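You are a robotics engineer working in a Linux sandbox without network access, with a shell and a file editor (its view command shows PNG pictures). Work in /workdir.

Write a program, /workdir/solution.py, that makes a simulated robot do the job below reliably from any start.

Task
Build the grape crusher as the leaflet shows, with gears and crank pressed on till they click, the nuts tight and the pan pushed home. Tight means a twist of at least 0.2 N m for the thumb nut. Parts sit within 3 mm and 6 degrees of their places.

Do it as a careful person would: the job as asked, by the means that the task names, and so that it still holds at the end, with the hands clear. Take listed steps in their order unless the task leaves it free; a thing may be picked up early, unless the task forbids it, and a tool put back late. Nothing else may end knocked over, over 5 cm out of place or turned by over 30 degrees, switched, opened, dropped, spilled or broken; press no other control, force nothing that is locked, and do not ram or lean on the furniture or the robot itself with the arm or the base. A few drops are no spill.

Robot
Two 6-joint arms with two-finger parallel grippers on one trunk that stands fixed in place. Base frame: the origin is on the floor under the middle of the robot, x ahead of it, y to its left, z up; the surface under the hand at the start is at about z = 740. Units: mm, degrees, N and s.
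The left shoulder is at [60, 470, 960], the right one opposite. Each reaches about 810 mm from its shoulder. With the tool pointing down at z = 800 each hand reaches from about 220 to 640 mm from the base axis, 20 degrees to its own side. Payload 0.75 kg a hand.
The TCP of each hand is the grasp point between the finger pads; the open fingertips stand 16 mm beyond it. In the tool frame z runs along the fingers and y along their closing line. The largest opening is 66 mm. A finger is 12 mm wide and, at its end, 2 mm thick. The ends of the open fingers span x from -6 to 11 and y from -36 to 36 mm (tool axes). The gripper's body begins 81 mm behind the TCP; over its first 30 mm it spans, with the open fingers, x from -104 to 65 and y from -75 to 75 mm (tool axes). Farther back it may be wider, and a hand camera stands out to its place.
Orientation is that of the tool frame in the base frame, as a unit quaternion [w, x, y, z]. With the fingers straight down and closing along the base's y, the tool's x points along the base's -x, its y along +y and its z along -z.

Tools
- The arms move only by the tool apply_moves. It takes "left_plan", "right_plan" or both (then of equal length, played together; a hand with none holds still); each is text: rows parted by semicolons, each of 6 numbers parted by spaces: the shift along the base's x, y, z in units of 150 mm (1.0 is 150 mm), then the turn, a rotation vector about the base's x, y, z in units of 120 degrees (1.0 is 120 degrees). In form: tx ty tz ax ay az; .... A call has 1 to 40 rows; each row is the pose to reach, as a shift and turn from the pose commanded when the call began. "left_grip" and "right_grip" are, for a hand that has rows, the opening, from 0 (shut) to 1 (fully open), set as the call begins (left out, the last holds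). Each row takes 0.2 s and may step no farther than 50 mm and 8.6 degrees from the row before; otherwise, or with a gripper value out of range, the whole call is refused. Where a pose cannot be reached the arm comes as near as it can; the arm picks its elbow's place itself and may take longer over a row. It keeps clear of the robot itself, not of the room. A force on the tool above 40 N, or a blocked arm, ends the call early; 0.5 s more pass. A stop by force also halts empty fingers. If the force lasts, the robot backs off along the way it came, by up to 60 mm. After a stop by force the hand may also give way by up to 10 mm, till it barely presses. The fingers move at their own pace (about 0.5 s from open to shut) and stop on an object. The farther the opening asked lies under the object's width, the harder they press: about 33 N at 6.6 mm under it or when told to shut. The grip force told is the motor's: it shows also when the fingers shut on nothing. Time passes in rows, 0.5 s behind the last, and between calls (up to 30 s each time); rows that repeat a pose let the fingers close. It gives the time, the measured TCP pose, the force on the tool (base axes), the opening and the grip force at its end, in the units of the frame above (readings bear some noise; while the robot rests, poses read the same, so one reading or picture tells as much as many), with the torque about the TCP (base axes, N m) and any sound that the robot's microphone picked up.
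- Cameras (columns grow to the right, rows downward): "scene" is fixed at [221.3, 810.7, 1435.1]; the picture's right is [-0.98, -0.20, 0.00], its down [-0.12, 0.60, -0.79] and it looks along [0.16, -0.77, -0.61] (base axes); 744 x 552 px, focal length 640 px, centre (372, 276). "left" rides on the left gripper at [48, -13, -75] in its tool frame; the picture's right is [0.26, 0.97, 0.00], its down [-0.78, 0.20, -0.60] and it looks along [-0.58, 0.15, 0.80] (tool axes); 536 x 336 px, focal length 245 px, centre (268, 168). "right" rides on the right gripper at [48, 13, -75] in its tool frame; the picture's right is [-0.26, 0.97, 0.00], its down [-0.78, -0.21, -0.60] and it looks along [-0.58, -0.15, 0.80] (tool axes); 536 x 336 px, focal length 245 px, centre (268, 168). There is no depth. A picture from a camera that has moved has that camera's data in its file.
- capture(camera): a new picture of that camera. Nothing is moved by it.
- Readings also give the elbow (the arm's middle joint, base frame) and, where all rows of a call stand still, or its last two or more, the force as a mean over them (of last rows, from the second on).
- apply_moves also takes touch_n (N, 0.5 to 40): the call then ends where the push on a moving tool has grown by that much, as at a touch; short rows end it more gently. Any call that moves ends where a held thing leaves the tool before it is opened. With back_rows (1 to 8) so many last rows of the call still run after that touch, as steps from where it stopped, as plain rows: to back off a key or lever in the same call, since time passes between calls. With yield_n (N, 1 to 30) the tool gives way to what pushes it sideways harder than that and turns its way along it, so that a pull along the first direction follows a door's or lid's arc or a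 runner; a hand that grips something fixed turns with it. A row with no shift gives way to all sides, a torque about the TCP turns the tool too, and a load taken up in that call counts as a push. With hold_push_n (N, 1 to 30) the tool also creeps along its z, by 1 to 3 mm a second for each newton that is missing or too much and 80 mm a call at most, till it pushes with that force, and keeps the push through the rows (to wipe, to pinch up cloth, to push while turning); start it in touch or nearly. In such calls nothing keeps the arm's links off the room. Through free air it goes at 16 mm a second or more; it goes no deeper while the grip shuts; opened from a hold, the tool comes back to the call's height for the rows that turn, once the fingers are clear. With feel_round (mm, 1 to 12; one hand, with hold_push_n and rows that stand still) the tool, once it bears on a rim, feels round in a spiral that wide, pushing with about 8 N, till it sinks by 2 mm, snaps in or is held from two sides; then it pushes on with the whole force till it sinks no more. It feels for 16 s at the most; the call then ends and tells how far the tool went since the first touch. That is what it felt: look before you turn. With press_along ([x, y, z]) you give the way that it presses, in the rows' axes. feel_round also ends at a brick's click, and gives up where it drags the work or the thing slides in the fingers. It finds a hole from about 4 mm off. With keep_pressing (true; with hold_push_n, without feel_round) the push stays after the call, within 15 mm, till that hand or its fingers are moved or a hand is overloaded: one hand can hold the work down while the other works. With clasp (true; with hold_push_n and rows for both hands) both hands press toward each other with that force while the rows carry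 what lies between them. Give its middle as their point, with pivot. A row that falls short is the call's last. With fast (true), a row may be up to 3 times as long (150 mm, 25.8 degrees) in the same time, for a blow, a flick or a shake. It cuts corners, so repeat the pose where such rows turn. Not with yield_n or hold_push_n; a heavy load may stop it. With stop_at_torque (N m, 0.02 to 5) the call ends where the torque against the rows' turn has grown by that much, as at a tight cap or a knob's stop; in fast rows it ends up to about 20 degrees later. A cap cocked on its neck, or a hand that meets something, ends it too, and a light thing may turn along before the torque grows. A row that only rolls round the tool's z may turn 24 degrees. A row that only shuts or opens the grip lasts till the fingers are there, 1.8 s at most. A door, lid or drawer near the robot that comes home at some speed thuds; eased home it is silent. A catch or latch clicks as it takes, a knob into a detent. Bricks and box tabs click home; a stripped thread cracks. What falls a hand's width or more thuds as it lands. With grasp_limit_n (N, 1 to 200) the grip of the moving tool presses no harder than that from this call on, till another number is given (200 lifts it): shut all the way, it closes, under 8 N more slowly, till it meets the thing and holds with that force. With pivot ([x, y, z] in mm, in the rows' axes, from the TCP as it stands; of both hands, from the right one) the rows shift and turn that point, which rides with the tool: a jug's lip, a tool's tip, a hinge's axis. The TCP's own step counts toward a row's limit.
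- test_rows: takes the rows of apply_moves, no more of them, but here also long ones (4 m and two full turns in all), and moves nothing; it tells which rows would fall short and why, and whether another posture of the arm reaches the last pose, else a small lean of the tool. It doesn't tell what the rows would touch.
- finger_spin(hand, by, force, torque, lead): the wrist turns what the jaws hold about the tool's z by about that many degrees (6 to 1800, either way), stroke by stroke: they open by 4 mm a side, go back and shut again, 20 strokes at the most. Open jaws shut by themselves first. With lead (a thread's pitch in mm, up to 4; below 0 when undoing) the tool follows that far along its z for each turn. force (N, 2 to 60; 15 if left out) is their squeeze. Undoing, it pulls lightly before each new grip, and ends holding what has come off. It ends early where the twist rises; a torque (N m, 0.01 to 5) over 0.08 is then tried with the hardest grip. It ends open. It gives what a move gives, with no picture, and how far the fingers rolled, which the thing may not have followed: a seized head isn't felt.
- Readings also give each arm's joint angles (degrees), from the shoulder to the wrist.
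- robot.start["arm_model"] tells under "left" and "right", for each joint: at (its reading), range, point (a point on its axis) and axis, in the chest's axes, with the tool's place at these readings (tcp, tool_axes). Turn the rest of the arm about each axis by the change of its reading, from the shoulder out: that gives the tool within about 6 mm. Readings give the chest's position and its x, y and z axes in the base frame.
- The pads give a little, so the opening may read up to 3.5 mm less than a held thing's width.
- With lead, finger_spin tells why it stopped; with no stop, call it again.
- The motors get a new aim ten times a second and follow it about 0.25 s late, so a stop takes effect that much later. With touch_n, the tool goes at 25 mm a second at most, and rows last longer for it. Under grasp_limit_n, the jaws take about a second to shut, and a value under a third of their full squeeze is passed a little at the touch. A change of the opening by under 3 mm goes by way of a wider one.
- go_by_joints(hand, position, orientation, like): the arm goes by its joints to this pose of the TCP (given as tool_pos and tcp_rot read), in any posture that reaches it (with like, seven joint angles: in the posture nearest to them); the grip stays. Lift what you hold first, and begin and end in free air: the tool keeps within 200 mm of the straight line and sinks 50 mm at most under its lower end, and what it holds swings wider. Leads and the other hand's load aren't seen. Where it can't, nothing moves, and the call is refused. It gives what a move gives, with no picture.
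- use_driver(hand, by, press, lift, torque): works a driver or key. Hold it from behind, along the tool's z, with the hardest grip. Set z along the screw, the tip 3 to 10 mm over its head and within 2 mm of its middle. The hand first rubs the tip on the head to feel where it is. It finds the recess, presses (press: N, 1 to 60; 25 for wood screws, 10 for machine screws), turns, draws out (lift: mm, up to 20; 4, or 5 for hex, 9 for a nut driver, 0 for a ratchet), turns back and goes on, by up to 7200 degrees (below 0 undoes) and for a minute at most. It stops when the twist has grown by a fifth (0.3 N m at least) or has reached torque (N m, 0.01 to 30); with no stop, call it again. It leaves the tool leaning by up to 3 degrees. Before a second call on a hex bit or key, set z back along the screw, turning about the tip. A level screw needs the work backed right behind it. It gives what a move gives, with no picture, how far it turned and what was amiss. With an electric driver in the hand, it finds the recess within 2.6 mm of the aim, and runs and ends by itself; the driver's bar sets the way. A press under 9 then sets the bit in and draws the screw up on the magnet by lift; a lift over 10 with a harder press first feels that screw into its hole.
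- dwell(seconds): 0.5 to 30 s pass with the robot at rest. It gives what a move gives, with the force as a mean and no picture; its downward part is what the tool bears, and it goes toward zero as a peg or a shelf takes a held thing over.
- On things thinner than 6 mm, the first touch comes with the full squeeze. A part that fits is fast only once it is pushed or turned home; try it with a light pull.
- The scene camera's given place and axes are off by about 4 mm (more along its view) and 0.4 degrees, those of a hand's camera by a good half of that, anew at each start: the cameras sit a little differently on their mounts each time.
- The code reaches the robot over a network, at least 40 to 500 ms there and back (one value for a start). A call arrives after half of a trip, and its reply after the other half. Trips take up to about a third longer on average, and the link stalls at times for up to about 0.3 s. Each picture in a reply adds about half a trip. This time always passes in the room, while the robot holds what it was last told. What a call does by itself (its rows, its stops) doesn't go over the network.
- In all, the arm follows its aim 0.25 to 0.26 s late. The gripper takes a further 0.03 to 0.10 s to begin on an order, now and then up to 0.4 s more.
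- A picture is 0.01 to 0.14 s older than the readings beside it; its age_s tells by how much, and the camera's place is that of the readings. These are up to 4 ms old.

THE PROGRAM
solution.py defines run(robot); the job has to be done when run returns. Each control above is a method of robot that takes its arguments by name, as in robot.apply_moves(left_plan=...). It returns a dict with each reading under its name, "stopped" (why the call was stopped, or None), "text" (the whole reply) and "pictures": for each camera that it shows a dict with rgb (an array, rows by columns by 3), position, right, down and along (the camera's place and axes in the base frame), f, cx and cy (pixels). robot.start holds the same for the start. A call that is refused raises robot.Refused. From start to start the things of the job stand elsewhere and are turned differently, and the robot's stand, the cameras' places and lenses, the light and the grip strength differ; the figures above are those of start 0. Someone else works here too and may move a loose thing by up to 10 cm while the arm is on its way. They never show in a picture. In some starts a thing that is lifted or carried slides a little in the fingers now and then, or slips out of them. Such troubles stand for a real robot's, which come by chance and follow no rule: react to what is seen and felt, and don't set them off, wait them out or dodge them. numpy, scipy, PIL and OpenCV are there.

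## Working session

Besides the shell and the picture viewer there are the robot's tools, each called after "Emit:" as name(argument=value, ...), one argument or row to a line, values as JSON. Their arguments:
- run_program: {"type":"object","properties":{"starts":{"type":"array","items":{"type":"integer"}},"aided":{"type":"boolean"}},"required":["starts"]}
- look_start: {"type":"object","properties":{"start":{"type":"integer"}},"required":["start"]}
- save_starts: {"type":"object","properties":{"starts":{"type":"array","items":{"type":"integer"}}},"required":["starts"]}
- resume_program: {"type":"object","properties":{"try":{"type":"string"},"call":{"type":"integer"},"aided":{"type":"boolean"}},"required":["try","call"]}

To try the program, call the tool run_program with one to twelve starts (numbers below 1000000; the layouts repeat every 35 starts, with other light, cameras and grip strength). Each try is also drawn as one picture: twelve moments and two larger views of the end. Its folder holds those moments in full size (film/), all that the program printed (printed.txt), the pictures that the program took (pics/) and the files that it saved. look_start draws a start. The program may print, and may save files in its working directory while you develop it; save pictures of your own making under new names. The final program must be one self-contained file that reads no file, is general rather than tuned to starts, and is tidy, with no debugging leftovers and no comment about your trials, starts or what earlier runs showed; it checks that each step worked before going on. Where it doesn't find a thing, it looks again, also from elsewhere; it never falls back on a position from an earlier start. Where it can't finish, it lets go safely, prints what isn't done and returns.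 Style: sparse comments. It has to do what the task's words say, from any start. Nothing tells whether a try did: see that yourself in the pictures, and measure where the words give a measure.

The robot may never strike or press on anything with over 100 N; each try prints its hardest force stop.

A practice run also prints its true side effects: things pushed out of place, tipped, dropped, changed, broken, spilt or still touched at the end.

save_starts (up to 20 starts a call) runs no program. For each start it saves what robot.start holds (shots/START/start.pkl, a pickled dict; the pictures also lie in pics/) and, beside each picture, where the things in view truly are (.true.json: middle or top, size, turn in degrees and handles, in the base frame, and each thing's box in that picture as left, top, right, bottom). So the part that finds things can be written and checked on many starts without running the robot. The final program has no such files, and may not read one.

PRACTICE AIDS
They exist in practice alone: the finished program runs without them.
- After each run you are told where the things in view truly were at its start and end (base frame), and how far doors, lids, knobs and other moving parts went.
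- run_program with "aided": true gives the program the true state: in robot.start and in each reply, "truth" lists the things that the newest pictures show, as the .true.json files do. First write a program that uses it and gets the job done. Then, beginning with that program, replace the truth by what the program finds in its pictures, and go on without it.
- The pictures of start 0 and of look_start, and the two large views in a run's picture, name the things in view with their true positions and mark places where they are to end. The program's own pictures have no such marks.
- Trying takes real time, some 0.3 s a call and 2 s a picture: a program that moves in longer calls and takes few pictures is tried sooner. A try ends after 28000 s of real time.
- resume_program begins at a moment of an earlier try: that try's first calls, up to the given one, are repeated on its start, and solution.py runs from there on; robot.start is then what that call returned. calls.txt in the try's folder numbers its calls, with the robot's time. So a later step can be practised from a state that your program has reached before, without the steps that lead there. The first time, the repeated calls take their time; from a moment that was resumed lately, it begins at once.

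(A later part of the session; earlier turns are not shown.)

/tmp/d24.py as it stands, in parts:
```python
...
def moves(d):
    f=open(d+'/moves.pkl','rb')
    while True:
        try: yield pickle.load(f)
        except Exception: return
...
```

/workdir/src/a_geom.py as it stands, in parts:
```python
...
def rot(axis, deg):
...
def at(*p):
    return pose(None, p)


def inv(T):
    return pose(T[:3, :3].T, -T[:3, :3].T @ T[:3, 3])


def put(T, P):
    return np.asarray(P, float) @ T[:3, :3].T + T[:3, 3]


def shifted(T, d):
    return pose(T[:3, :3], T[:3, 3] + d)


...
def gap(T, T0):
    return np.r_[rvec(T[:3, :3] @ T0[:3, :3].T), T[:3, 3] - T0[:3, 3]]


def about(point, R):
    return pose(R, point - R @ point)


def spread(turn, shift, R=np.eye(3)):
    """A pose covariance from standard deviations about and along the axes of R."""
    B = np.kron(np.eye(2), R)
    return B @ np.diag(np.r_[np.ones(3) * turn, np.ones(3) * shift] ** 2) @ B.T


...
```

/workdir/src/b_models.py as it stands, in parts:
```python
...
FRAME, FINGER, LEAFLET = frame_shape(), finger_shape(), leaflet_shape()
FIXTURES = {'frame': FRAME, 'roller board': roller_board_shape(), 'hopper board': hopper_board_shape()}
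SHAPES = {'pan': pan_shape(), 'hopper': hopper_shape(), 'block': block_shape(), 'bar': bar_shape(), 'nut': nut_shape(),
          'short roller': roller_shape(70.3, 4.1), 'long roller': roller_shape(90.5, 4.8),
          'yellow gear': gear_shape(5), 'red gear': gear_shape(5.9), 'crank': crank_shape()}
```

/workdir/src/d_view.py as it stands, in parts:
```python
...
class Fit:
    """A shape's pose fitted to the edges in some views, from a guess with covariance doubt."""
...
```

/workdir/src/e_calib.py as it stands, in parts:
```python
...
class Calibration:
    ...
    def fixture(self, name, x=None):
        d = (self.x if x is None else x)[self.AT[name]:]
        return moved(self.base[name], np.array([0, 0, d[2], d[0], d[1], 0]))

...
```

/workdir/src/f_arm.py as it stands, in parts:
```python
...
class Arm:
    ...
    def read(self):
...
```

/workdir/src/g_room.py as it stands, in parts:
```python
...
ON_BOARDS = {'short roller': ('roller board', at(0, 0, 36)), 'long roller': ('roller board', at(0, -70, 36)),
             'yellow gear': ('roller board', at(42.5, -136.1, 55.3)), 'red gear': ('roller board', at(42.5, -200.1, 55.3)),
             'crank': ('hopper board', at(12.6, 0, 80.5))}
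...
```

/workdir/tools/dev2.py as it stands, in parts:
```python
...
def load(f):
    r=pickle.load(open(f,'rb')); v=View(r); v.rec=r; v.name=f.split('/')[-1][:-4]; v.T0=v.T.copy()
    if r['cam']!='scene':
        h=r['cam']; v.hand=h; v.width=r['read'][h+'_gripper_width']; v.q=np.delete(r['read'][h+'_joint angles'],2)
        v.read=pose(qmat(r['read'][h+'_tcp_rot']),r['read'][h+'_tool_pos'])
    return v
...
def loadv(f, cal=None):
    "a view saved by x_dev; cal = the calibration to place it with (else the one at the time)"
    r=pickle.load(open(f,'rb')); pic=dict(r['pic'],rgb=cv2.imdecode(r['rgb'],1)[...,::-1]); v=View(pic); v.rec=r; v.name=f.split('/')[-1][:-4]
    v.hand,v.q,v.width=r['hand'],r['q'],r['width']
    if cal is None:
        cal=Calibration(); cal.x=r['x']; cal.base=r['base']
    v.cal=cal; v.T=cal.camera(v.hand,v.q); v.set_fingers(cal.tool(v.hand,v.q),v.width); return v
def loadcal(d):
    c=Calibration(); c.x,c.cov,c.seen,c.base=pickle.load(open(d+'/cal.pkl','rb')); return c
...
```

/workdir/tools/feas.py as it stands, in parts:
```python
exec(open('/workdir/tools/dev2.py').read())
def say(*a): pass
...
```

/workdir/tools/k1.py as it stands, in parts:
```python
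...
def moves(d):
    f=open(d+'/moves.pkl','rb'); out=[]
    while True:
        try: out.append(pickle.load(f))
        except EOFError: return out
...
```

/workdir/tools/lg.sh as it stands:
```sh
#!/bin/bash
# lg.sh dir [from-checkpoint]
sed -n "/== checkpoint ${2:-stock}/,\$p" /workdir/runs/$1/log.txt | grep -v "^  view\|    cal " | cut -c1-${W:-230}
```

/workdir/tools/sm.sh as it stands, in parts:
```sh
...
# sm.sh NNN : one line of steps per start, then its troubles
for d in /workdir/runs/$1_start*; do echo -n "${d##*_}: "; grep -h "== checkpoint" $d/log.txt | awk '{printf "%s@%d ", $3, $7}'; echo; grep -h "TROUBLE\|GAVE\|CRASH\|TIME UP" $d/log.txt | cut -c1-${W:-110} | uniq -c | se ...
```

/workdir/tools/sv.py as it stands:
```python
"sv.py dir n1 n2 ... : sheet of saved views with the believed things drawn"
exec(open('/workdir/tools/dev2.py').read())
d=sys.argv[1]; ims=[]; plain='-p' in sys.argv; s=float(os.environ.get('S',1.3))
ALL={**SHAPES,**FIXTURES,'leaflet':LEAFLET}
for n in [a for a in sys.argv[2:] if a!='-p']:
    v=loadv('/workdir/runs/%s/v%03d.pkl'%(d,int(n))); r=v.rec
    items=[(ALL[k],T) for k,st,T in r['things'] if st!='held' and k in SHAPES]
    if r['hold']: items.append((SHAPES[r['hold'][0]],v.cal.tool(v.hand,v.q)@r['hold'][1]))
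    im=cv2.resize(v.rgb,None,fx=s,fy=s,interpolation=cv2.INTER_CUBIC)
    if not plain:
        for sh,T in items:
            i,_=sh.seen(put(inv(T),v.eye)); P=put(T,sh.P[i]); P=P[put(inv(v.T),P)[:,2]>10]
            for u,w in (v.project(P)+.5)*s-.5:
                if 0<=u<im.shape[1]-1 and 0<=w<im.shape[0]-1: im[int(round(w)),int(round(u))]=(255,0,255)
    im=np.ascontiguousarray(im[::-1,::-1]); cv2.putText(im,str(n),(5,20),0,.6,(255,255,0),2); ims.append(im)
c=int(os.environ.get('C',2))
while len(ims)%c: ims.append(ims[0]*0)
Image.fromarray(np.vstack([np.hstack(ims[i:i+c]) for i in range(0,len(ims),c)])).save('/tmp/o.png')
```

```bash
cd /workdir; cat src/e_calib.py; sed -n 1,102p src/b_models.py
```

```text
# ---------------------------------------------------------------- where the hands and cameras truly are

def nominal_mount(h):
    s = SIDE[h]
    along = unit([-0.577, -0.1527 * s, 0.8024])
    right = unit(np.cross(along, Z))
    return pose(np.array([right, np.cross(along, right), along]).T, [47.75, 12.7 * s, -75.3])


class Calibration:
    """Joint offsets, sag, bases and camera mounts, and the fixtures' places, fitted to all that was seen."""

    ARM = np.r_[1.5, 1.5, 1.5, 3, 3, 3, 0.7, 0.7, 0.7, 0.7, 0.1, 0.1, 0.1, 2.5, 2.5, 2.5, 0.2, 0.2, 0.2, 1.5, 1.5, 2.5]
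    AT = {'left': 0, 'right': 22, 'frame': 44, 'roller board': 47, 'hopper board': 50}

    def __init__(self):
        self.reset()

    def reset(self):
        self.cov = np.diag(np.r_[self.ARM, self.ARM, 30, 30, 4, np.tile([2.5, 2.5, 0.8], 2)] ** 2)
        self.x = np.zeros(len(self.cov))
        self.base = {h: nominal_mount(h) for h in SIDE}
        self.seen, self.prior = [], (self.x, self.cov)

    def loosen(self, name, shift, turn):
        """Allows for a fixture having been moved since it was last seen."""
        k = self.AT[name] + np.arange(3)
        self.cov = self.cov.copy()
        self.cov[k, k] += np.square([shift, shift, turn])
        self.seen, self.prior = [], (self.x, self.cov)

    def offsets(self, h, q, x):
        a = x[self.AT[h]:]
        return a[:6] + np.r_[0, a[6:10], 0] * leverage(h, q)

    def stand(self, h, x):
        d = x[self.AT[h] + 10:self.AT[h] + 16]
        return shifted(about(shoulder(h), rmat(d[:3])), d[3:])

    def tool(self, h, q, x=None):
        x = self.x if x is None else x
        return self.stand(h, x) @ fk(h, q + self.offsets(h, q, x))

    def roughly(self, h, T):
        a = self.x[self.AT[h]:]
        return ik(h, inv(self.stand(h, self.x)) @ T) - a[:6] - np.r_[0, 0.9 * a[6:8], 0, 0, 0]

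    def joints(self, h, T):
        """The readings at which the tool truly is at T."""
        q = ik(h, inv(self.stand(h, self.x)) @ T)
        if not np.isfinite(q).all():
            raise Trouble('a pose is out of reach')
        return q - self.offsets(h, q - self.offsets(h, q, self.x), self.x)

    def mount(self, h, x=None):
        d = (self.x if x is None else x)[self.AT[h] + 16:self.AT[h] + 22]
        return self.base[h] @ pose(rmat(d[:3]), d[3:])

    def camera(self, h, q, x=None):
        return self.tool(h, q, x) @ self.mount(h, x)

    def fixture(self, name, x=None):
        d = (self.x if x is None else x)[self.AT[name]:]
        return moved(self.base[name], np.array([0, 0, d[2], d[0], d[1], 0]))

    def relative(self, camera, q, name, x):
        if name == 'fingers':
            return inv(self.mount(camera, x))
        return inv(self.camera(camera, q, x)) @ self.fixture(name, x)

    def slopes(self, camera, q, name, eye):
        """How the pose at which a camera at eye would find a thing changes with each unknown."""
        T = eye @ self.relative(camera, q, name, self.x)
        J = np.zeros((6, len(self.x)))
        k = self.AT[camera]
        columns = list(range(k, k + 22))
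        for j in columns[16:] if name == 'fingers' else columns + [self.AT[name] + i for i in range(3)]:
            x = self.x.copy()
            x[j] += 0.01
            J[:, j] = gap(eye @ self.relative(camera, q, name, x), T) / 0.01
        return T, J

    def expect(self, view, name):
        T, J = self.slopes(view.hand, view.q, name, view.T)
        return T, J @ self.cov @ J.T + spread(0.12, 0.3)

    def add(self, view, name, fit):
        """Takes in a fit of a fixture or the fingers. Each is linearised where it is added, and again by solve."""
        self.seen.append([view.hand, view.q, name, view.T, fit.T, fit.info, fit.pull, None])
        self.solve(1 if len(self.seen) > 12 else len(self.seen))

    def solve(self, latest):
        for _ in range(2):
            H = np.linalg.inv(self.prior[1])
            g = H @ self.prior[0]
            for n, item in enumerate(self.seen):
                camera, q, name, eye, found, info, pull, _ = item
                if n >= len(self.seen) - latest:
                    T, J = self.slopes(camera, q, name, eye)
                    item[-1] = J.T @ info @ J, J.T @ (pull + info @ (gap(found, T) + J @ self.x))
                H, g = H + item[-1][0], g + item[-1][1]
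            self.cov = np.linalg.inv(H)
            self.x = self.cov @ g


def locate(view, shape, T, doubt, others=(), slack=spread(0.12, 0.3)):
    """Fits a shape whose place in the picture may be off by many pixels."""
    to = put(T, shape.mid) - view.eye
    lever = np.hstack([np.cross(np.eye(3), put(T, shape.mid) - T[:3, 3]).T * math.pi / 180, np.eye(3)])
    across = view.T[:3, :2].T @ lever
    wide = math.sqrt(np.linalg.eigvalsh(across @ doubt @ across.T)[-1]) * view.f / norm(to)
    roll = math.sqrt(unit(to) @ doubt[:3, :3] @ unit(to))
    if wide < 1.6 and roll < 0.8:
        return Fit(shape, [view], T, doubt, others=others, slack=slack)
    n = int(min(wide + 2, 25))
    sight, guesses, shifts = Sight(view, shape, T, others), [], lattice(*[np.arange(-n, n + 1) * 3] * 2)
    for a in np.arange(-round(roll), round(roll) + 1) * 2.5:
        U = about(view.eye, rot(unit(to), a)) @ T
        score = sight.scores(U, shifts, 3)
        ray = view.rays(view.project(put(T, shape.mid)) + shifts[score.argmax()])
        guesses.append((score.max(), about(view.eye, onto(to, ray)) @ U))
    guesses.sort(key=lambda g: -g[0])
    fits = [Fit(shape, [view], U, doubt, (6, 5, 4, 3, 2.4, 2, 1.4, 1, 0.8), others, prior=T, slack=slack) for _, U in guesses[:3]]
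    return max(fits, key=lambda f: f.support - 0.004 * f.strain)


def fit_fingers(view, cal, width):
    """Finds the camera's mount from the outlines of the open fingers."""
    T, doubt = cal.expect(view, 'fingers')
    pair = Shape([put(L, FINGER.solids[0]) for L in jaws(width)], 2)
    x, y, z = pair.P.T
    ridge = np.abs(y) - width / 2 > 0.3 * (16 - z)
    pair.keep((z > -30) & (x > 0) & ridge | (z > -50) & (x < 0) & ~ridge | (z > 15))
    fit = Fit(pair, [view], T, doubt, (10, 8, 6, 5, 4, 3, 2, 1.4, 1, 0.8, 0.8, 0.8), slack=spread(0.15, [0.2, 0.2, 0.9], view.T[:3, :3]))
    if fit.support > 0.45:
        cal.add(view, 'fingers', fit)
    return fit


# ---------------------------------------------------------------- shapes (x away from the robot, y to its left, as built in)

def frame_shape():
    S = [box(-92, 66, -100, 100, 0, 9), box(44, 56, -92, 92, 9, 87), box(-56, -44, -92, 92, 57, 87)]
    for s in (-1, 1):
        for t in (-1, 1):
            S.append(prism([(t * 92, 87), (t * 31.5, 87), (t * 31.5, 112.5), (t * 32.7, 115), (t * 92, 115)], 0, s * 44, s * 56))
            S.append(cyl(2, np.array([s * 50, t * 80, 0]), 2.8, 115, 142, 16))
        S.append(prism([(-10.5, 87), (10.5, 87), (10.5, 112.5), (9.3, 115), (-9.3, 115), (-10.5, 112.5)], 0, s * 44, s * 56))
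        S.append(prism([(-56, s * 92), (-56, s * 47.5), (-53, s * 45.5), (-44, s * 45.5), (-44, s * 92)], 2, 9, 57))
        S += [box(-44, 44, s * 92, s * 84, 9, 115), box(-44, 44, s * 45.5, s * 51, 9, 57)]
    return Shape(S, 4)


def finger_shape():
    blade = [(x, y, 16) for x in (8.36, -1.54) for y in (-0.12, 1.17)]
    blade += [(21.75, 5.87, -54), (-26.95, 7, -54), (18.98, 23.89, -36.52), (-19.61, 23.89, -36.52), (21.75, 24.83, -54), (-26.95, 24.83, -54)]
    return Shape([np.array(blade), cyl(1, np.array([18.8, 0, -49.7]), 8.3, 6.2, 26, 18), box(-18, 19.2, 7.3, 25.7, -81, -54)], 2)


def roller_board_shape():
    S = [box(-119.7, 179.5, -227.3, 31.7, 0, 10.5)]
    for x, y in itertools.product((-50, 50), (0, -70)):
        S.append(box(x - 4, x + 4, y - 14, y + 14, 10.5, 30))
        S += [prism([(y + t * 14, 30), (y + t * 5.6, 30), (y + t * 5.6, 36), (y + t * 7.8, 40.7), (y + t * 14, 40.7)], 0, x - 4, x + 4) for t in (-1, 1)]
    for y in (-136.1, -200.1):
        S += [box(50.3, 61.7, y - 10.8, y + 10.8, 10.5, 69.5), cyl(0, np.array([0, y, 56.3]), 3.3, 30.5, 50.3, 12)]
    return Shape(S, 4)


def hopper_board_shape():
    return Shape([box(-76, 223.3, -41.7, 217.5, 0, 10.5), box(23.6, 35.3, -10.8, 10.8, 10.5, 95), cyl(0, Z * 82, 3.3, 2, 23.6, 12)], 4)


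def leaflet_shape():
    shape = Shape([prism([(0, 4), (150, 264), (190, 4)], 1, -211, 211)], 8)
    shape.keep(shape.P[:, 0] < shape.P[:, 2] * 0.577)
    return shape


def pan_shape():
    S = [box(-48, 48, -42.4, 42.4, -21.6, -19.6), box(-73.6, -49.8, -8, 8, -7, 7)]
    for s in (-1, 1):
        S += [box(s * 47.8, s * 49.8, -40.4, 40.4, -21.6, 21.6), box(-45.8, 45.8, s * 42.4, s * 44.4, -21.6, 21.6)]
        S += [prism(np.array([(49.8, 40.4), (48.6, 43.2), (45.8, 44.4), (45.8, 42.4), (47.8, 40.4)]) * [s, t], 2, -21.6, 21.6) for t in (-1, 1)]
    return Shape(S, 3)


def hopper_shape():
    S, rims = [], ((38.6, 33.1, 1.7), (44.8, 42, 47.8))
    for s in (-1, 1):
        S += [box(s * 38.6, s * 57, -90.2, 90.2, 0, 1.7), box(-38.6, 38.6, s * 33.1, s * 90.2, 0, 1.7)]
        S.append(np.array([(s * (x + d), t * (y + d), z) for x, y, z in rims for d in (0, 1.7) for t in (-1, 1)]))
        S.append(np.array([(t * (x + d), s * (y + d), z) for x, y, z in rims for d in (0, 1.7) for t in (-1, 1)]))
    return Shape(S, 3, [(ring(2, np.array([x, y, 1.7]), 3.7, 12), Z) for x, y in STUDS])


def block_shape():
    S = [box(-9, 9, -10, 10, -8.3, -0.9)]
    for s in (-1, 1):
        S.append(prism([(s * 10, -0.9), (s * 5.4, -0.9), (s * 5.4, 4.8), (s * 10, 8.3)], 0, -9, 9))
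        S += [box(t * 9, t * 6.4, s * 10, s * 13.9, -8.3, 8.3) for t in (-1, 1)]
    return Shape(S, 1.5)


def roller_shape(tip, radius):
    o = np.zeros(3)
    return Shape([cyl(0, o, 19.6, -39.6, 39.6, 32), cyl(0, o, 5, -60.3, 60, 16), cyl(0, o, radius, -tip, -60.3, 16)], 3)


def bar_shape():
    holes = [(ring(2, np.array([0, y, z]), 3.6, 12), n) for y in (-80, 80) for z, n in ((9, Z), (0.5, -Z))]
    shape = Shape([box(-7, 7, -90, 90, 0.5, 9)] + [box(-5.4, 5.4, s * 11.4, s * 30.7, -9, 0.5) for s in (-1, 1)], 3, holes)
    shape.length[np.abs(shape.P[:, 1]) > 75] *= 2.5
    return shape


def gear_shape(bore):
    tooth = prism([(16.8, 2.9), (21, 1.7), (23.4, 0.8), (23.4, -0.8), (21, -1.7), (16.8, -2.9)], 0, -5.35, 5.35)
    S = [cyl(0, np.zeros(3), 17.8, -5.35, 5.35)] + [tooth @ rot(X, 30 * k).T for k in range(12)]
    return Shape(S, 2.5, [(ring(0, s * 5.35 * X, bore, 16), s * X) for s in (-1, 1)])


def crank_shape():
    knob = np.vstack([cyl(0, Z * -46.3, 8.7, -30.2, -8.8, 16), cyl(0, Z * -46.3, 7, -35.2, -2.8, 16)])
    S = [cyl(0, np.zeros(3), 10.6, -9.2, 9.2), box(-2.8, 4.8, -6.6, 6.6, -51.2, 0), knob]
    return Shape(S, 2, [(ring(0, s * 9.2 * X, 6, 16), s * X) for s in (-1, 1)])


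def nut_shape():
    o = np.zeros(3)
    return Shape([cyl(2, o, 12.9, -3, 8), cyl(2, o, 6.5, -8, -3, 16)], 2, [(ring(2, s * 8 * Z, 3, 12), s * Z) for s in (-1, 1)])


STUDS = list(itertools.product((50, -50), (80, -80)))
FRAME, FINGER, LEAFLET = frame_shape(), finger_shape(), leaflet_shape()
FIXTURES = {'frame': FRAME, 'roller board': roller_board_shape(), 'hopper board': hopper_board_shape()}
SHAPES = {'pan': pan_shape(), 'hopper': hopper_shape(), 'block': block_shape(), 'bar': bar_shape(), 'nut': nut_shape(),
          'short roller': roller_shape(70.3, 4.1), 'long roller': roller_shape(90.5, 4.8),
          'yellow gear': gear_shape(5), 'red gear': gear_shape(5.9), 'crank': crank_shape()}
```

```bash
cd /workdir; cat > /tmp/d40.py <<'EOF'
exec(open('/workdir/tools/dev2.py').read())
ALL={**SHAPES,**FIXTURES,'leaflet':LEAFLET}
for d in sorted(glob.glob('/workdir/runs/03[6-9]_start*')):
    prev=None
    for f in sorted(glob.glob(d+'/v*.pkl')):
        r=pickle.load(open(f,'rb'))
        k=r['hold'] and r['hold'][0]
        if k in ('yellow gear','red gear','crank') and prev!=k:
            v=loadv(f); name=ON_BOARDS[k][0]; B=v.cal.fixture(name); sh=FIXTURES[name]
            tool=v.cal.tool(v.hand,v.q); H=tool@r['hold'][1]
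            others=[(ALL[a],T) for a,st,T in r['things'] if st!='held' and a!=name]+[(SHAPES[k],H)]
            loc=put(inv(B),H[:3,3])-ON_BOARDS[k][1][:3,3]
            if abs(loc[0]+26)>8: prev=k; continue
            fits=[Fit(sh,[v],B@at(-s,0,0),spread([.3,.3,1],2),(4,3,2,1.4,1,.8),others) for s in (0,6,12,18,24)]
            print(d[-11:],f[-7:-4],k,loc,' '.join('%.2f/%d(%.0f)'%(f.support,f.size,-(inv(B)@f.T)[0,3]) for f in fits))
        prev=k
EOF
python /tmp/d40.py
```

```text
037_start35 112 yellow gear [-26.95  -1.03   2.2 ] 0.83/1254(0) 0.42/1300(9) 0.43/1246(13) 0.32/1221(19) 0.31/1135(26)
037_start35 119 red gear [-25.54   0.69   0.34] 0.80/1203(0) 0.80/1161(1) 0.56/1156(9) 0.47/1088(16) 0.43/1147(24)
037_start35 149 crank [-25.66   0.11   0.7 ] 0.79/648(0) 0.65/663(1) 0.50/631(12) 0.45/580(19) 0.43/547(24)
037_start36 127 yellow gear [-25.19   1.73  -0.19] 0.75/1333(-0) 0.36/1364(8) 0.36/1304(12) 0.27/1220(17) 0.25/1173(25)
037_start36 134 red gear [-25.32  -0.85  -1.11] 0.70/1138(1) 0.37/1100(4) 0.45/988(8) 0.27/992(13) 0.24/901(22)
037_start37 106 yellow gear [-25.93   1.09   3.12] 0.81/1100(1) 0.65/1104(3) 0.37/1102(10) 0.32/995(14) 0.22/888(22)
037_start37 112 red gear [-26.72   1.76   2.04] 0.78/1061(1) 0.63/1049(2) 0.44/1054(12) 0.32/1020(17) 0.37/1019(24)
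037_start37 146 crank [-25.66  -0.74   1.92] 0.72/504(-0) 0.48/535(6) 0.46/534(11) 0.37/499(17) 0.34/462(24)
037_start40 121 yellow gear [-25.89   0.14   1.66] 0.77/1384(1) 0.34/1375(7) 0.41/1399(14) 0.30/1247(18) 0.30/1181(25)
037_start40 146 red gear [-26.15  -0.36  -0.92] 0.68/1232(1) 0.66/1203(1) 0.47/1171(10) 0.40/1204(20) 0.36/1264(24)
037_start40 184 crank [-25.47  -0.02   4.16] 0.75/650(0) 0.53/659(5) 0.56/604(10) 0.47/555(18) 0.43/524(25)
037_start42 119 yellow gear [-26.47   0.47   1.07] 0.80/1266(1) 0.38/1346(8) 0.41/1374(14) 0.30/1220(17) 0.31/1209(23)
037_start42 126 red gear [-25.42  -1.08   1.44] 0.79/1192(1) 0.78/1167(1) 0.54/1155(8) 0.38/1167(18) 0.36/1162(22)
037_start42 164 crank [-26.42   0.17   1.67] 0.77/630(-0) 0.62/622(4) 0.57/572(10) 0.48/523(18) 0.42/470(23)
039_start43 109 yellow gear [-25.56  -0.29   3.32] 0.77/1086(0) 0.36/999(8) 0.42/890(8) 0.28/800(16) 0.25/775(22)
039_start43 115 red gear [-26.11   0.01   3.25] 0.75/396(2) 0.78/384(2) 0.54/393(12) 0.54/408(15) 0.44/541(22)
039_start43 155 crank [-25.87  -1.3    2.13] 0.81/647(1) 0.67/541(3) 0.68/470(13) 0.71/432(15) 0.47/444(26)
039_start53 160 yellow gear [-28.93   0.21   0.65] 0.77/1058(1) 0.73/1086(1) 0.37/1051(9) 0.23/1079(16) 0.17/959(24)
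039_start53 166 red gear [-26.95  -0.9    0.18] 0.69/1199(0) 0.68/1197(1) 0.44/1150(8) 0.34/1122(17) 0.33/1187(21)
039_start56 138 yellow gear [-26.19   1.4    2.41] 0.79/1127(-0) 0.40/1016(8) 0.43/933(8) 0.28/834(16) 0.24/798(22)
039_start56 146 red gear [-27.89  -0.54  -1.07] 0.75/375(-1) 0.70/387(4) 0.55/405(14) 0.52/423(18) 0.31/529(22)
039_start57 103 yellow gear [-26.62   1.47   2.89] 0.82/1105(0) 0.40/1042(8) 0.42/874(8) 0.27/868(17) 0.24/796(23)
039_start57 109 red gear [-26.46   1.01   2.54] 0.78/1054(1) 0.64/1031(3) 0.49/1109(12) 0.34/989(18) 0.38/1050(25)
039_start57 143 crank [-24.77   0.15   2.61] 0.72/516(-0) 0.52/524(2) 0.53/553(12) 0.38/508(17) 0.37/508(24)
039_start58 158 yellow gear [-25.24   0.74   2.96] 0.74/1122(0) 0.37/1019(8) 0.39/838(8) 0.25/848(17) 0.23/774(22)
039_start58 164 red gear [-24.96  -1.13   2.37] 0.70/1035(1) 0.58/1053(2) 0.44/1029(13) 0.37/1003(16) 0.32/1012(23)
039_start59 107 yellow gear [-24.99   3.8    3.5 ] 0.83/937(2) 0.83/945(2) 0.81/936(3) 0.41/1175(10) 0.23/1442(20)
039_start59 113 red gear [-27.03   1.98   0.77] 0.83/1223(2) 0.83/1221(2) 0.60/1187(9) 0.53/1167(15) 0.48/1198(22)
039_start59 174 crank [-25.97   0.52   0.23] 0.70/632(-0) 0.49/653(4) 0.41/603(11) 0.36/558(17) 0.35/521(24)
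039_start65 132 yellow gear [-25.83   1.92   3.32] 0.80/1103(1) 0.50/1085(5) 0.38/1068(9) 0.26/979(15) 0.19/899(22)
039_start65 138 red gear [-24.3   -1.41   1.07] 0.43/1153(-3) 0.78/1160(5) 0.78/1151(5) 0.45/1214(13) 0.46/1151(16)
039_start68 158 yellow gear [-26.05   1.08   3.29] 0.77/1082(-1) 0.39/1078(8) 0.36/1068(10) 0.21/959(18) 0.18/902(23)
039_start68 164 red gear [-24.94  -2.06   3.03] 0.74/1163(1) 0.74/1151(1) 0.49/1179(8) 0.47/1165(14) 0.33/1195(20)
039_start69 157 yellow gear [-25.12   2.71   3.47] 0.82/1328(0) 0.38/1333(7) 0.40/1278(11) 0.29/1179(17) 0.31/1111(24)
039_start69 190 red gear [-25.31  -0.75   2.41] 0.74/1178(1) 0.73/1163(1) 0.50/1174(8) 0.44/1178(15) 0.36/1201(23)
039_start69 244 crank [-27.3   -1.68   4.41] 0.68/719(-0) 0.49/769(5) 0.51/779(11) 0.46/747(17) 0.45/727(25)
```

```bash
cd /workdir; W=200 tools/lg.sh 039_start65 yellow | head -30; S=1.5 C=2 python tools/sv.py 039_start65 137 138 139 140
```

```text
== checkpoint yellow call 586 t 810.00
  best_plan red gear loose [ 455.68 -433.82  795.3 ] 4.67 [('start:r/w45/l48', 'goal:r/w45/l63')] 
  close_on red gear width 44.00 of 45.40 miss [ 0.76 -0.54  0.49] 
  best_plan red gear held [ 454.5  -433.1   794.71] 3.85 [('start:r/w45/l25', 'goal:r/w45/l63')] 
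  STOP apply_moves stopped in row 13 (right hand): the arm was blocked; the commanded pose is now the measured one
TROUBLE red the right arm was stopped on its way: stopped in row 13 (right hand): the arm was blocked; the commanded pose is now the measured one
  regain done t 828.70 
  best_plan red gear held [ 454.5  -433.1   794.71] 6.10 [('start:r/w45/l24', 'goal:r/w45/l63')] 
  STOP apply_moves stopped in row 7 (right hand): the arm was blocked (hand on something outside); the commanded pose is now the measured one
TROUBLE red the right arm was stopped on its way: stopped in row 7 (right hand): the arm was blocked (hand on something outside); the commanded pose is now the measured one
  regain done t 830.90 
  best_plan red gear held [ 454.5  -433.1   794.71] 9.01 [('start:r/w45/l24', 'goal:r/w45/l63')] 
  STOP apply_moves stopped in row 6 (right hand): the arm was blocked (hand on something outside); the commanded pose is now the measured one
TROUBLE red the right arm was stopped on its way: stopped in row 6 (right hand): the arm was blocked (hand on something outside); the commanded pose is now the measured one
  regain done t 833.00 
  best_plan red gear held [ 454.5  -433.1   794.71] 12.12 [('start:r/w45/l24', 'goal:r/w45/l63')] 
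  STOP apply_moves stopped in row 10 (right hand): the arm was blocked (hand on something outside); the commanded pose is now the measured one
TROUBLE red the right arm was stopped on its way: stopped in row 10 (right hand): the arm was blocked (hand on something outside); the commanded pose is now the measured one
    hold red gear sup 0.84 size 765 change [ 2.81  1.57 -2.35  1.17 -0.2   1.21] width 44.00
  regain done t 836.10 
  best_plan red gear held [ 454.5  -433.1   794.71] inf [] 
TROUBLE red no grasp gets a red gear to its place
  regain done t 836.10 
  best_plan red gear held [ 454.5  -433.1   794.71] inf [] 
TROUBLE red no grasp gets a red gear to its place
GAVE UP red
  best_plan red gear held [ 454.5  -433.1   794.71] inf [] 
TROUBLE withdraw no grasp gets a red gear to its place
  regain done t 836.10 
  best_plan red gear held [ 454.5  -433.1   794.71] inf [] 
```

View /tmp/o.png

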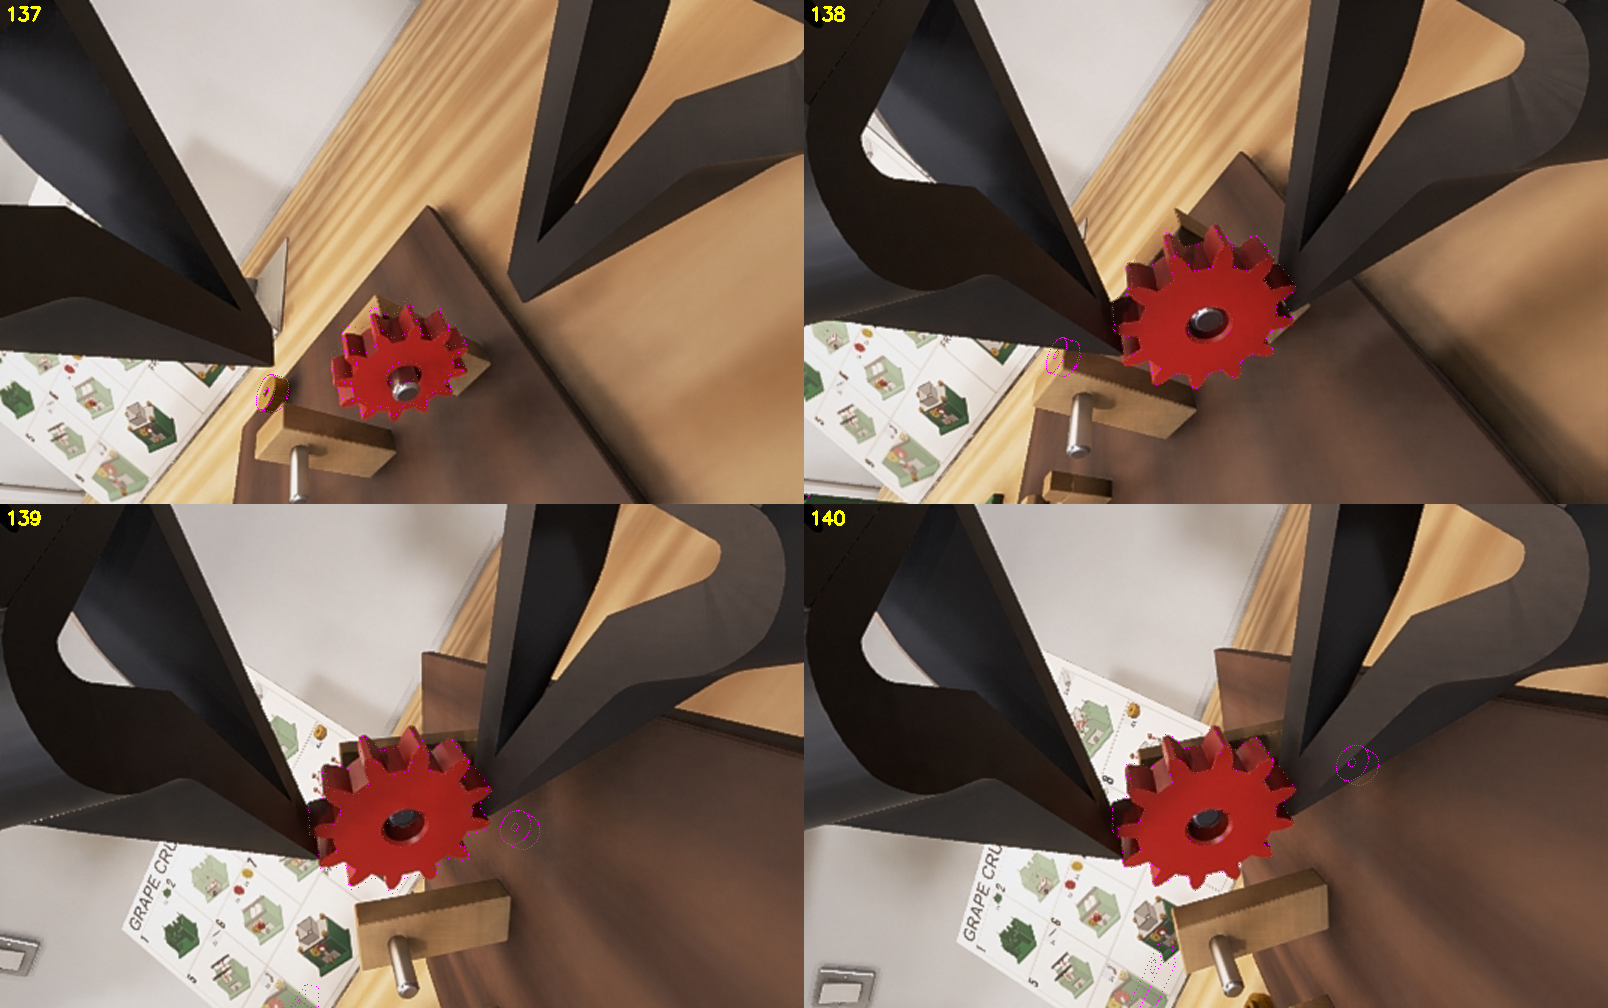

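```bash
cd /workdir; cat > /tmp/d41.py <<'EOF'
exec(open('/workdir/tools/dev2.py').read())
ALL={**SHAPES,**FIXTURES,'leaflet':LEAFLET}
import re
for d in sorted(glob.glob('/workdir/runs/03[6-9]_start*')):
    prev=None
    log=open(d+'/log.txt').read()
    mv=[]
    with open(d+'/moves.pkl','rb') as fh:
        try:
            while 1: mv.append(pickle.load(fh))
        except EOFError: pass
    for f in sorted(glob.glob(d+'/v*.pkl')):
        r=pickle.load(open(f,'rb'))
        k=r['hold'] and r['hold'][0]
        if k in ('yellow gear','red gear','crank') and prev!=k:
            v=loadv(f); name=ON_BOARDS[k][0]; B=v.cal.fixture(name); sh=FIXTURES[name]
            tool=v.cal.tool(v.hand,v.q); H=tool@r['hold'][1]
            others=[(ALL[a],T) for a,st,T in r['things'] if st!='held' and a!=name]+[(SHAPES[k],H)]
            loc=put(inv(B),H[:3,3])-ON_BOARDS[k][1][:3,3]
            if abs(loc[0]+26)>8: prev=k; continue
            peg=put(B,ON_BOARDS[k][1][:3,3]); t0=time.time()
            fits=[Fit(sh,[v],shifted(about(peg,rot(Z,a))@B,-s*B[:3,0]),spread([.3,.3,2],3),(5,4,3,2,1.4,1,.8),others) for s,a in [(0,0)]+list(itertools.product((8,16,24),(-6,-3,0,3,6)))]
            best=max(fits,key=lambda f:f.support+.08*(f is fits[0]))
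            came=put(inv(B)@best.T,ON_BOARDS[k][1][:3,3])-ON_BOARDS[k][1][:3,3]
            n=int(re.search(r'view %d \w+ t \S+ call (\d+)'%int(f[-7:-4]),log).group(1)); m=[m for m in mv if m['n']<n][-2:]
            G=Fit(SHAPES[k],[v],H,spread(3,2),near=True).T
            print(d[-11:],f[-7:-4],k[:3],'sup0 %.2f best %.2f'%(fits[0].support,best.support),'came',came,'yaw %.1f'%gap(best.T,B)[2],'gear in board',gap(inv(best.T)@G,ON_BOARDS[k][1])[1:],'F',m[0]['F'],m[1]['F'],'%.1fs'%(time.time()-t0))
        prev=k
EOF
python /tmp/d41.py
```

```text
037_start35 112 yel sup0 0.83 best 0.83 came [-0.34 -0.27 -0.35] yaw -0.1 gear in board [ -0.2   -0.14 -25.39  -0.55   2.96] F [-0.7  0.1  1.5] [ 2.4  0.4 -4.3] 0.3s
037_start35 119 red sup0 0.80 best 0.80 came [-0.26 -0.16 -0.02] yaw 0.0 gear in board [ -0.36  -0.27 -25.56   0.8    0.55] F [ 0.7 -1.3 -0.1] [ 3.7 -0.7 -2.9] 0.3s
037_start35 149 cra sup0 0.79 best 0.79 came [-0.76 -0.01  0.36] yaw -0.2 gear in board [  0.36   0.82 -25.03   0.35  -0.24] F [-1.7  3.1  2. ] [ 2.7 -4.1 -2.9] 0.2s
037_start36 127 yel sup0 0.76 best 0.76 came [ 0.04  0.63 -0.72] yaw -0.1 gear in board [ -0.73   0.45 -24.7    2.44   1.83] F [-1.2  0.1 -0.3] [ 4.5  0.4 -2.5] 0.3s
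037_start36 134 red sup0 0.70 best 0.70 came [-0.34 -0.39 -1.44] yaw 0.1 gear in board [ -0.69   0.21 -25.28  -1.28   1.04] F [-2.2  0.2 -0.1] [ 3.3 -1.4 -1.3] 0.3s
037_start37 106 yel sup0 0.81 best 0.81 came [-1.87  0.32 -0.17] yaw -0.5 gear in board [  0.36   0.46 -23.34   0.29   3.22] F [-2.4 -0.7  1.3] [ 1.7  1.7 -2.4] 0.3s
037_start37 112 red sup0 0.79 best 0.79 came [-1.35  0.12  0.36] yaw -0.2 gear in board [  0.1   -0.24 -24.97   1.54   1.75] F [-1.7  0.3  2.2] [ 1.2  0.5 -3.4] 0.3s
037_start37 146 cra sup0 0.73 best 0.73 came [ 0.56 -1.02 -1.78] yaw 0.8 gear in board [ -0.87  -1.22 -26.48   1.04   2.19] F [-2.   3.5  0.3] [ 3.9 -4.4 -1.8] 0.2s
037_start40 121 yel sup0 0.77 best 0.77 came [-0.63 -0.13 -0.71] yaw -0.1 gear in board [ -0.71   0.74 -23.12   0.8    3.35] F [-0.3  0.4  1.8] [ 3.9  1.1 -2.9] 0.3s
037_start40 146 red sup0 0.68 best 0.68 came [-0.3   0.27 -0.91] yaw 0.2 gear in board [ -0.24  -0.33 -26.44  -0.53   0.12] F [-2.6  2.2  1.7] [ 3.2 -2.2 -2.6] 0.3s
037_start40 184 cra sup0 0.75 best 0.75 came [ 0.13  0.41 -0.33] yaw -0.6 gear in board [ -0.41   2.05 -26.87  -0.36   3.17] F [-0.6  1.3  0.6] [ 0.9 -2.5 -2.4] 0.2s
037_start42 119 yel sup0 0.80 best 0.80 came [-1.17 -0.02 -0.37] yaw -0.3 gear in board [ -0.55   0.55 -25.5    3.02   2.17] F [-0.5 -1.3  0.4] [ 2.9  1.7 -2. ] 0.4s
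037_start42 126 red sup0 0.79 best 0.79 came [-1.7  -0.46 -0.11] yaw -0.3 gear in board [  0.61   0.52 -24.89  -0.03   0.96] F [-2.5  0.4  2.3] [ 3.4 -1.8 -2.8] 0.3s
037_start42 164 cra sup0 0.77 best 0.77 came [ 0.15 -0.1  -0.42] yaw -0.6 gear in board [ -0.06   0.17 -26.47   0.07   1.71] F [-3.2  3.5  0.4] [ 3.  -4.  -2.5] 0.2sTraceback (most recent call last):
  File "/tmp/d41.py", line 6, in <module>
    log=open(d+'/log.txt').read()
        ~~~~^^^^^^^^^^^^^^
FileNotFoundError: [Errno 2] No such file or directory: '/workdir/runs/038_start48/log.txt'
```

```bash
cd /workdir; sed -i 's/03\[6-9\]_start/039_start/' /tmp/d41.py; python /tmp/d41.py; python - <<'EOF'
exec(open('/workdir/tools/dev2.py').read())
mv=[]
with open('/workdir/runs/039_start65/moves.pkl','rb') as fh:
    try:
        while 1: mv.append(pickle.load(fh))
    except EOFError: pass
c=loadcal('/workdir/runs/039_start65')
for m in mv:
    if 588<m['n']<604: print(m['n'],m['h'],c.tool(m['h'],m['q'])[:3,3],'aim',c.tool(m['h'],m['aim'])[:3,3],len(m['aims']),m['F'],m['M'],m['width'],m['held'])
EOF
```

```text
039_start43 109 yel sup0 0.77 best 0.77 came [-0.43 -0.46  0.2 ] yaw -0.0 gear in board [ -0.81   0.13 -25.05  -0.18   3.3 ] F [-1.7 -0.4  2.3] [ 3.3  1.5 -3.2] 0.2s
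039_start43 115 red sup0 0.76 best 0.76 came [-1.83 -1.07  0.1 ] yaw -0.0 gear in board [ -0.18   0.46 -24.51   1.49   3.4 ] F [0.9 1.3 0.3] [ 4.2  1.3 -1.3] 0.2s
039_start43 155 cra sup0 0.81 best 0.81 came [-0.72  0.41 -0.16] yaw -0.2 gear in board [ -0.44  -0.52 -25.36  -1.56   2.61] F [ 0.2 -1.9  0.5] [ 2.9 -2.5 -3.2] 0.2s
039_start53 160 yel sup0 0.77 best 0.77 came [-1.77  0.46 -0.11] yaw -0.1 gear in board [  0.08  -0.07 -26.32  -0.45   1.55] F [-0.3 -0.2  1.4] [ 2.5  1.4 -2.6] 0.3s
039_start53 166 red sup0 0.68 best 0.68 came [-1.01 -0.01 -0.17] yaw -0.3 gear in board [ -0.06  -0.41 -26.39  -1.05   0.62] F [0.4 0.9 0.2] [ 2.8 -0.7 -2.1] 0.3s
039_start56 138 yel sup0 0.79 best 0.79 came [ 0.26  0.77 -0.42] yaw 0.0 gear in board [ -0.38  -0.42 -25.61   0.67   2.65] F [-3.7 -1.9  1.7] [ 2.9  2.1 -3. ] 0.3s
039_start56 146 red sup0 0.74 best 0.74 came [ 2.12 -0.65 -0.89] yaw 0.3 gear in board [  0.31  -0.08 -29.35  -0.05  -1.04] F [-0.3  0.9  0.1] [ 4.7  0.6 -3.3] 0.2s
039_start57 103 yel sup0 0.82 best 0.82 came [-0.61  0.52  0.37] yaw -0.1 gear in board [ -0.36   0.54 -26.09   0.82   2.68] F [-1.5 -1.   2.1] [ 3.   1.3 -2.1] 0.2s
039_start57 109 red sup0 0.78 best 0.78 came [-0.88  0.15  0.53] yaw 0.2 gear in board [ -0.11   0.03 -25.32   1.09   2.32] F [-1.2  0.9  2.2] [ 1.8  1.9 -2.5] 0.2s
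039_start57 143 cra sup0 0.71 best 0.71 came [ 0.15 -0.08  0.16] yaw 0.1 gear in board [ -0.17   0.68 -25.54   0.26   0.24] F [ 0.9 -1.2  1.8] [ 4.2 -1.4 -2.6] 0.2s
039_start58 158 yel sup0 0.74 best 0.74 came [-0.14 -0.38 -0.74] yaw 0.1 gear in board [ -0.09  -0.12 -23.79   0.93   3.34] F [-2.4  1.1  1.6] [ 3.3  1.1 -2.7] 0.2s
039_start58 164 red sup0 0.70 best 0.70 came [-1.13 -1.11 -0.16] yaw -0.1 gear in board [ -0.66   0.59 -23.85   0.57   3.06] F [-1.8  0.2  1.2] [ 1.6  0.8 -4.6] 0.2s
039_start59 107 yel sup0 0.83 best 0.83 came [-3.07  0.79 -0.88] yaw -0.7 gear in board [  1.09  -0.3  -21.6    2.9    3.5 ] F [-1.4 -1.3  1.5] [ 3.7  1.2 -2. ] 0.3s
039_start59 113 red sup0 0.83 best 0.83 came [-2.1   0.44 -0.44] yaw -0.1 gear in board [  0.17  -0.29 -25.77   1.73   1.58] F [ 1.4  0.  -0.4] [ 3.4 -0.8  0.1] 0.3s
039_start59 174 cra sup0 0.71 best 0.71 came [ 0.59 -1.   -2.02] yaw 0.2 gear in board [ -0.19  -0.05 -27.25   2.15  -0.14] F [0.3 0.7 3.6] [ 4.  -1.9 -2.3] 0.2s
039_start65 132 yel sup0 0.80 best 0.80 came [-1.52  0.39 -0.21] yaw -0.2 gear in board [ -0.02  -0.28 -23.94   1.15   3.75] F [-1.8 -1.1  1.9] [ 2.2  2.1 -2.2] 0.3s
039_start65 138 red sup0 0.45 best 0.79 came [-14.75  -1.76  -0.09] yaw -2.8 gear in board [ 0.46  2.17 -9.65  0.04  1.33] F [-3.9 -0.1  2.7] [ 5.2 -0.4 -5. ] 0.3s
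039_start68 158 yel sup0 0.78 best 0.78 came [0.09 0.63 0.16] yaw -0.2 gear in board [ -0.13   0.48 -25.23  -0.12   2.61] F [-3.8 -0.9  2.2] [ 4.1  0.6 -1.7] 0.3s
039_start68 164 red sup0 0.74 best 0.74 came [-5.74 -1.71  0.05] yaw -1.3 gear in board [  0.58   1.84 -19.28  -0.53   3.08] F [-3.   0.9 -0.6] [ 2.3 -0.9 -2.5] 0.3s
039_start69 157 yel sup0 0.82 best 0.82 came [-1.24  1.12 -0.26] yaw -0.4 gear in board [ -0.49  -0.16 -23.58   1.53   4.51] F [-2.   0.   2.2] [ 2.5  0.9 -2.8] 0.3s
039_start69 190 red sup0 0.74 best 0.74 came [-1.76 -0.04  0.06] yaw -0.2 gear in board [ -0.43  -0.02 -24.15  -0.83   2.57] F [-1.6  1.2 -0.1] [ 3.  -2.4 -3. ] 0.3s
039_start69 244 cra sup0 0.76 best 0.76 came [ 0.62 -2.7  -0.04] yaw 0.3 gear in board [ -0.15   0.4  -28.51   1.28   3.46] F [-0.4 -0.2  0.3] [ 3.7  8.4 -2.1] 0.2s
590 right [ 448.77 -445.02  807.36] aim [ 455.2  -446.61  812.9 ] 6 [-2.6  0.5  2.2] [0.04 0.05 0.02] 66.0 None
591 right [ 452.71 -442.88  804.65] aim [ 458.46 -443.29  809.21] 2 [-3.8  0.4  1.3] [ 0.07 -0.05  0.07] 66.0 None
592 right [ 453.08 -442.88  804.45] aim [ 458.46 -443.29  809.21] 1 [-3.9 -0.1  2.7] [ 0.01 -0.06  0.  ] 44.0 None
593 right [ 429.76 -444.94  806.18] aim [ 431.92 -446.69  816.38] 5 [ 5.2 -0.4 -5. ] [-0.01  0.04  0.01] 44.0 red gear
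595 right [ 438.75 -309.49  915.13] aim [ 438.75 -309.49  915.13] 22 [-0.2 -0.1 -3.1] [-0.03  0.08 -0.1 ] 44.0 red gear
597 right [ 439.77 -269.45  911.96] aim [ 439.77 -269.45  911.96] 13 [ 1.2  0.4 -3.5] [ 0.   -0.07  0.01] 44.0 red gear
599 right [ 450.76 -261.83  910.22] aim [ 450.76 -261.83  910.22] 11 [ 1.2 -1.5 -2.5] [ 0.03 -0.04  0.12] 44.0 red gear
601 right [ 454.67 -228.94  931.13] aim [ 454.67 -228.94  931.13] 16 [-0.4 -3.8 -4.1] [ 0.05 -0.07  0.09] 44.0 red gear
```

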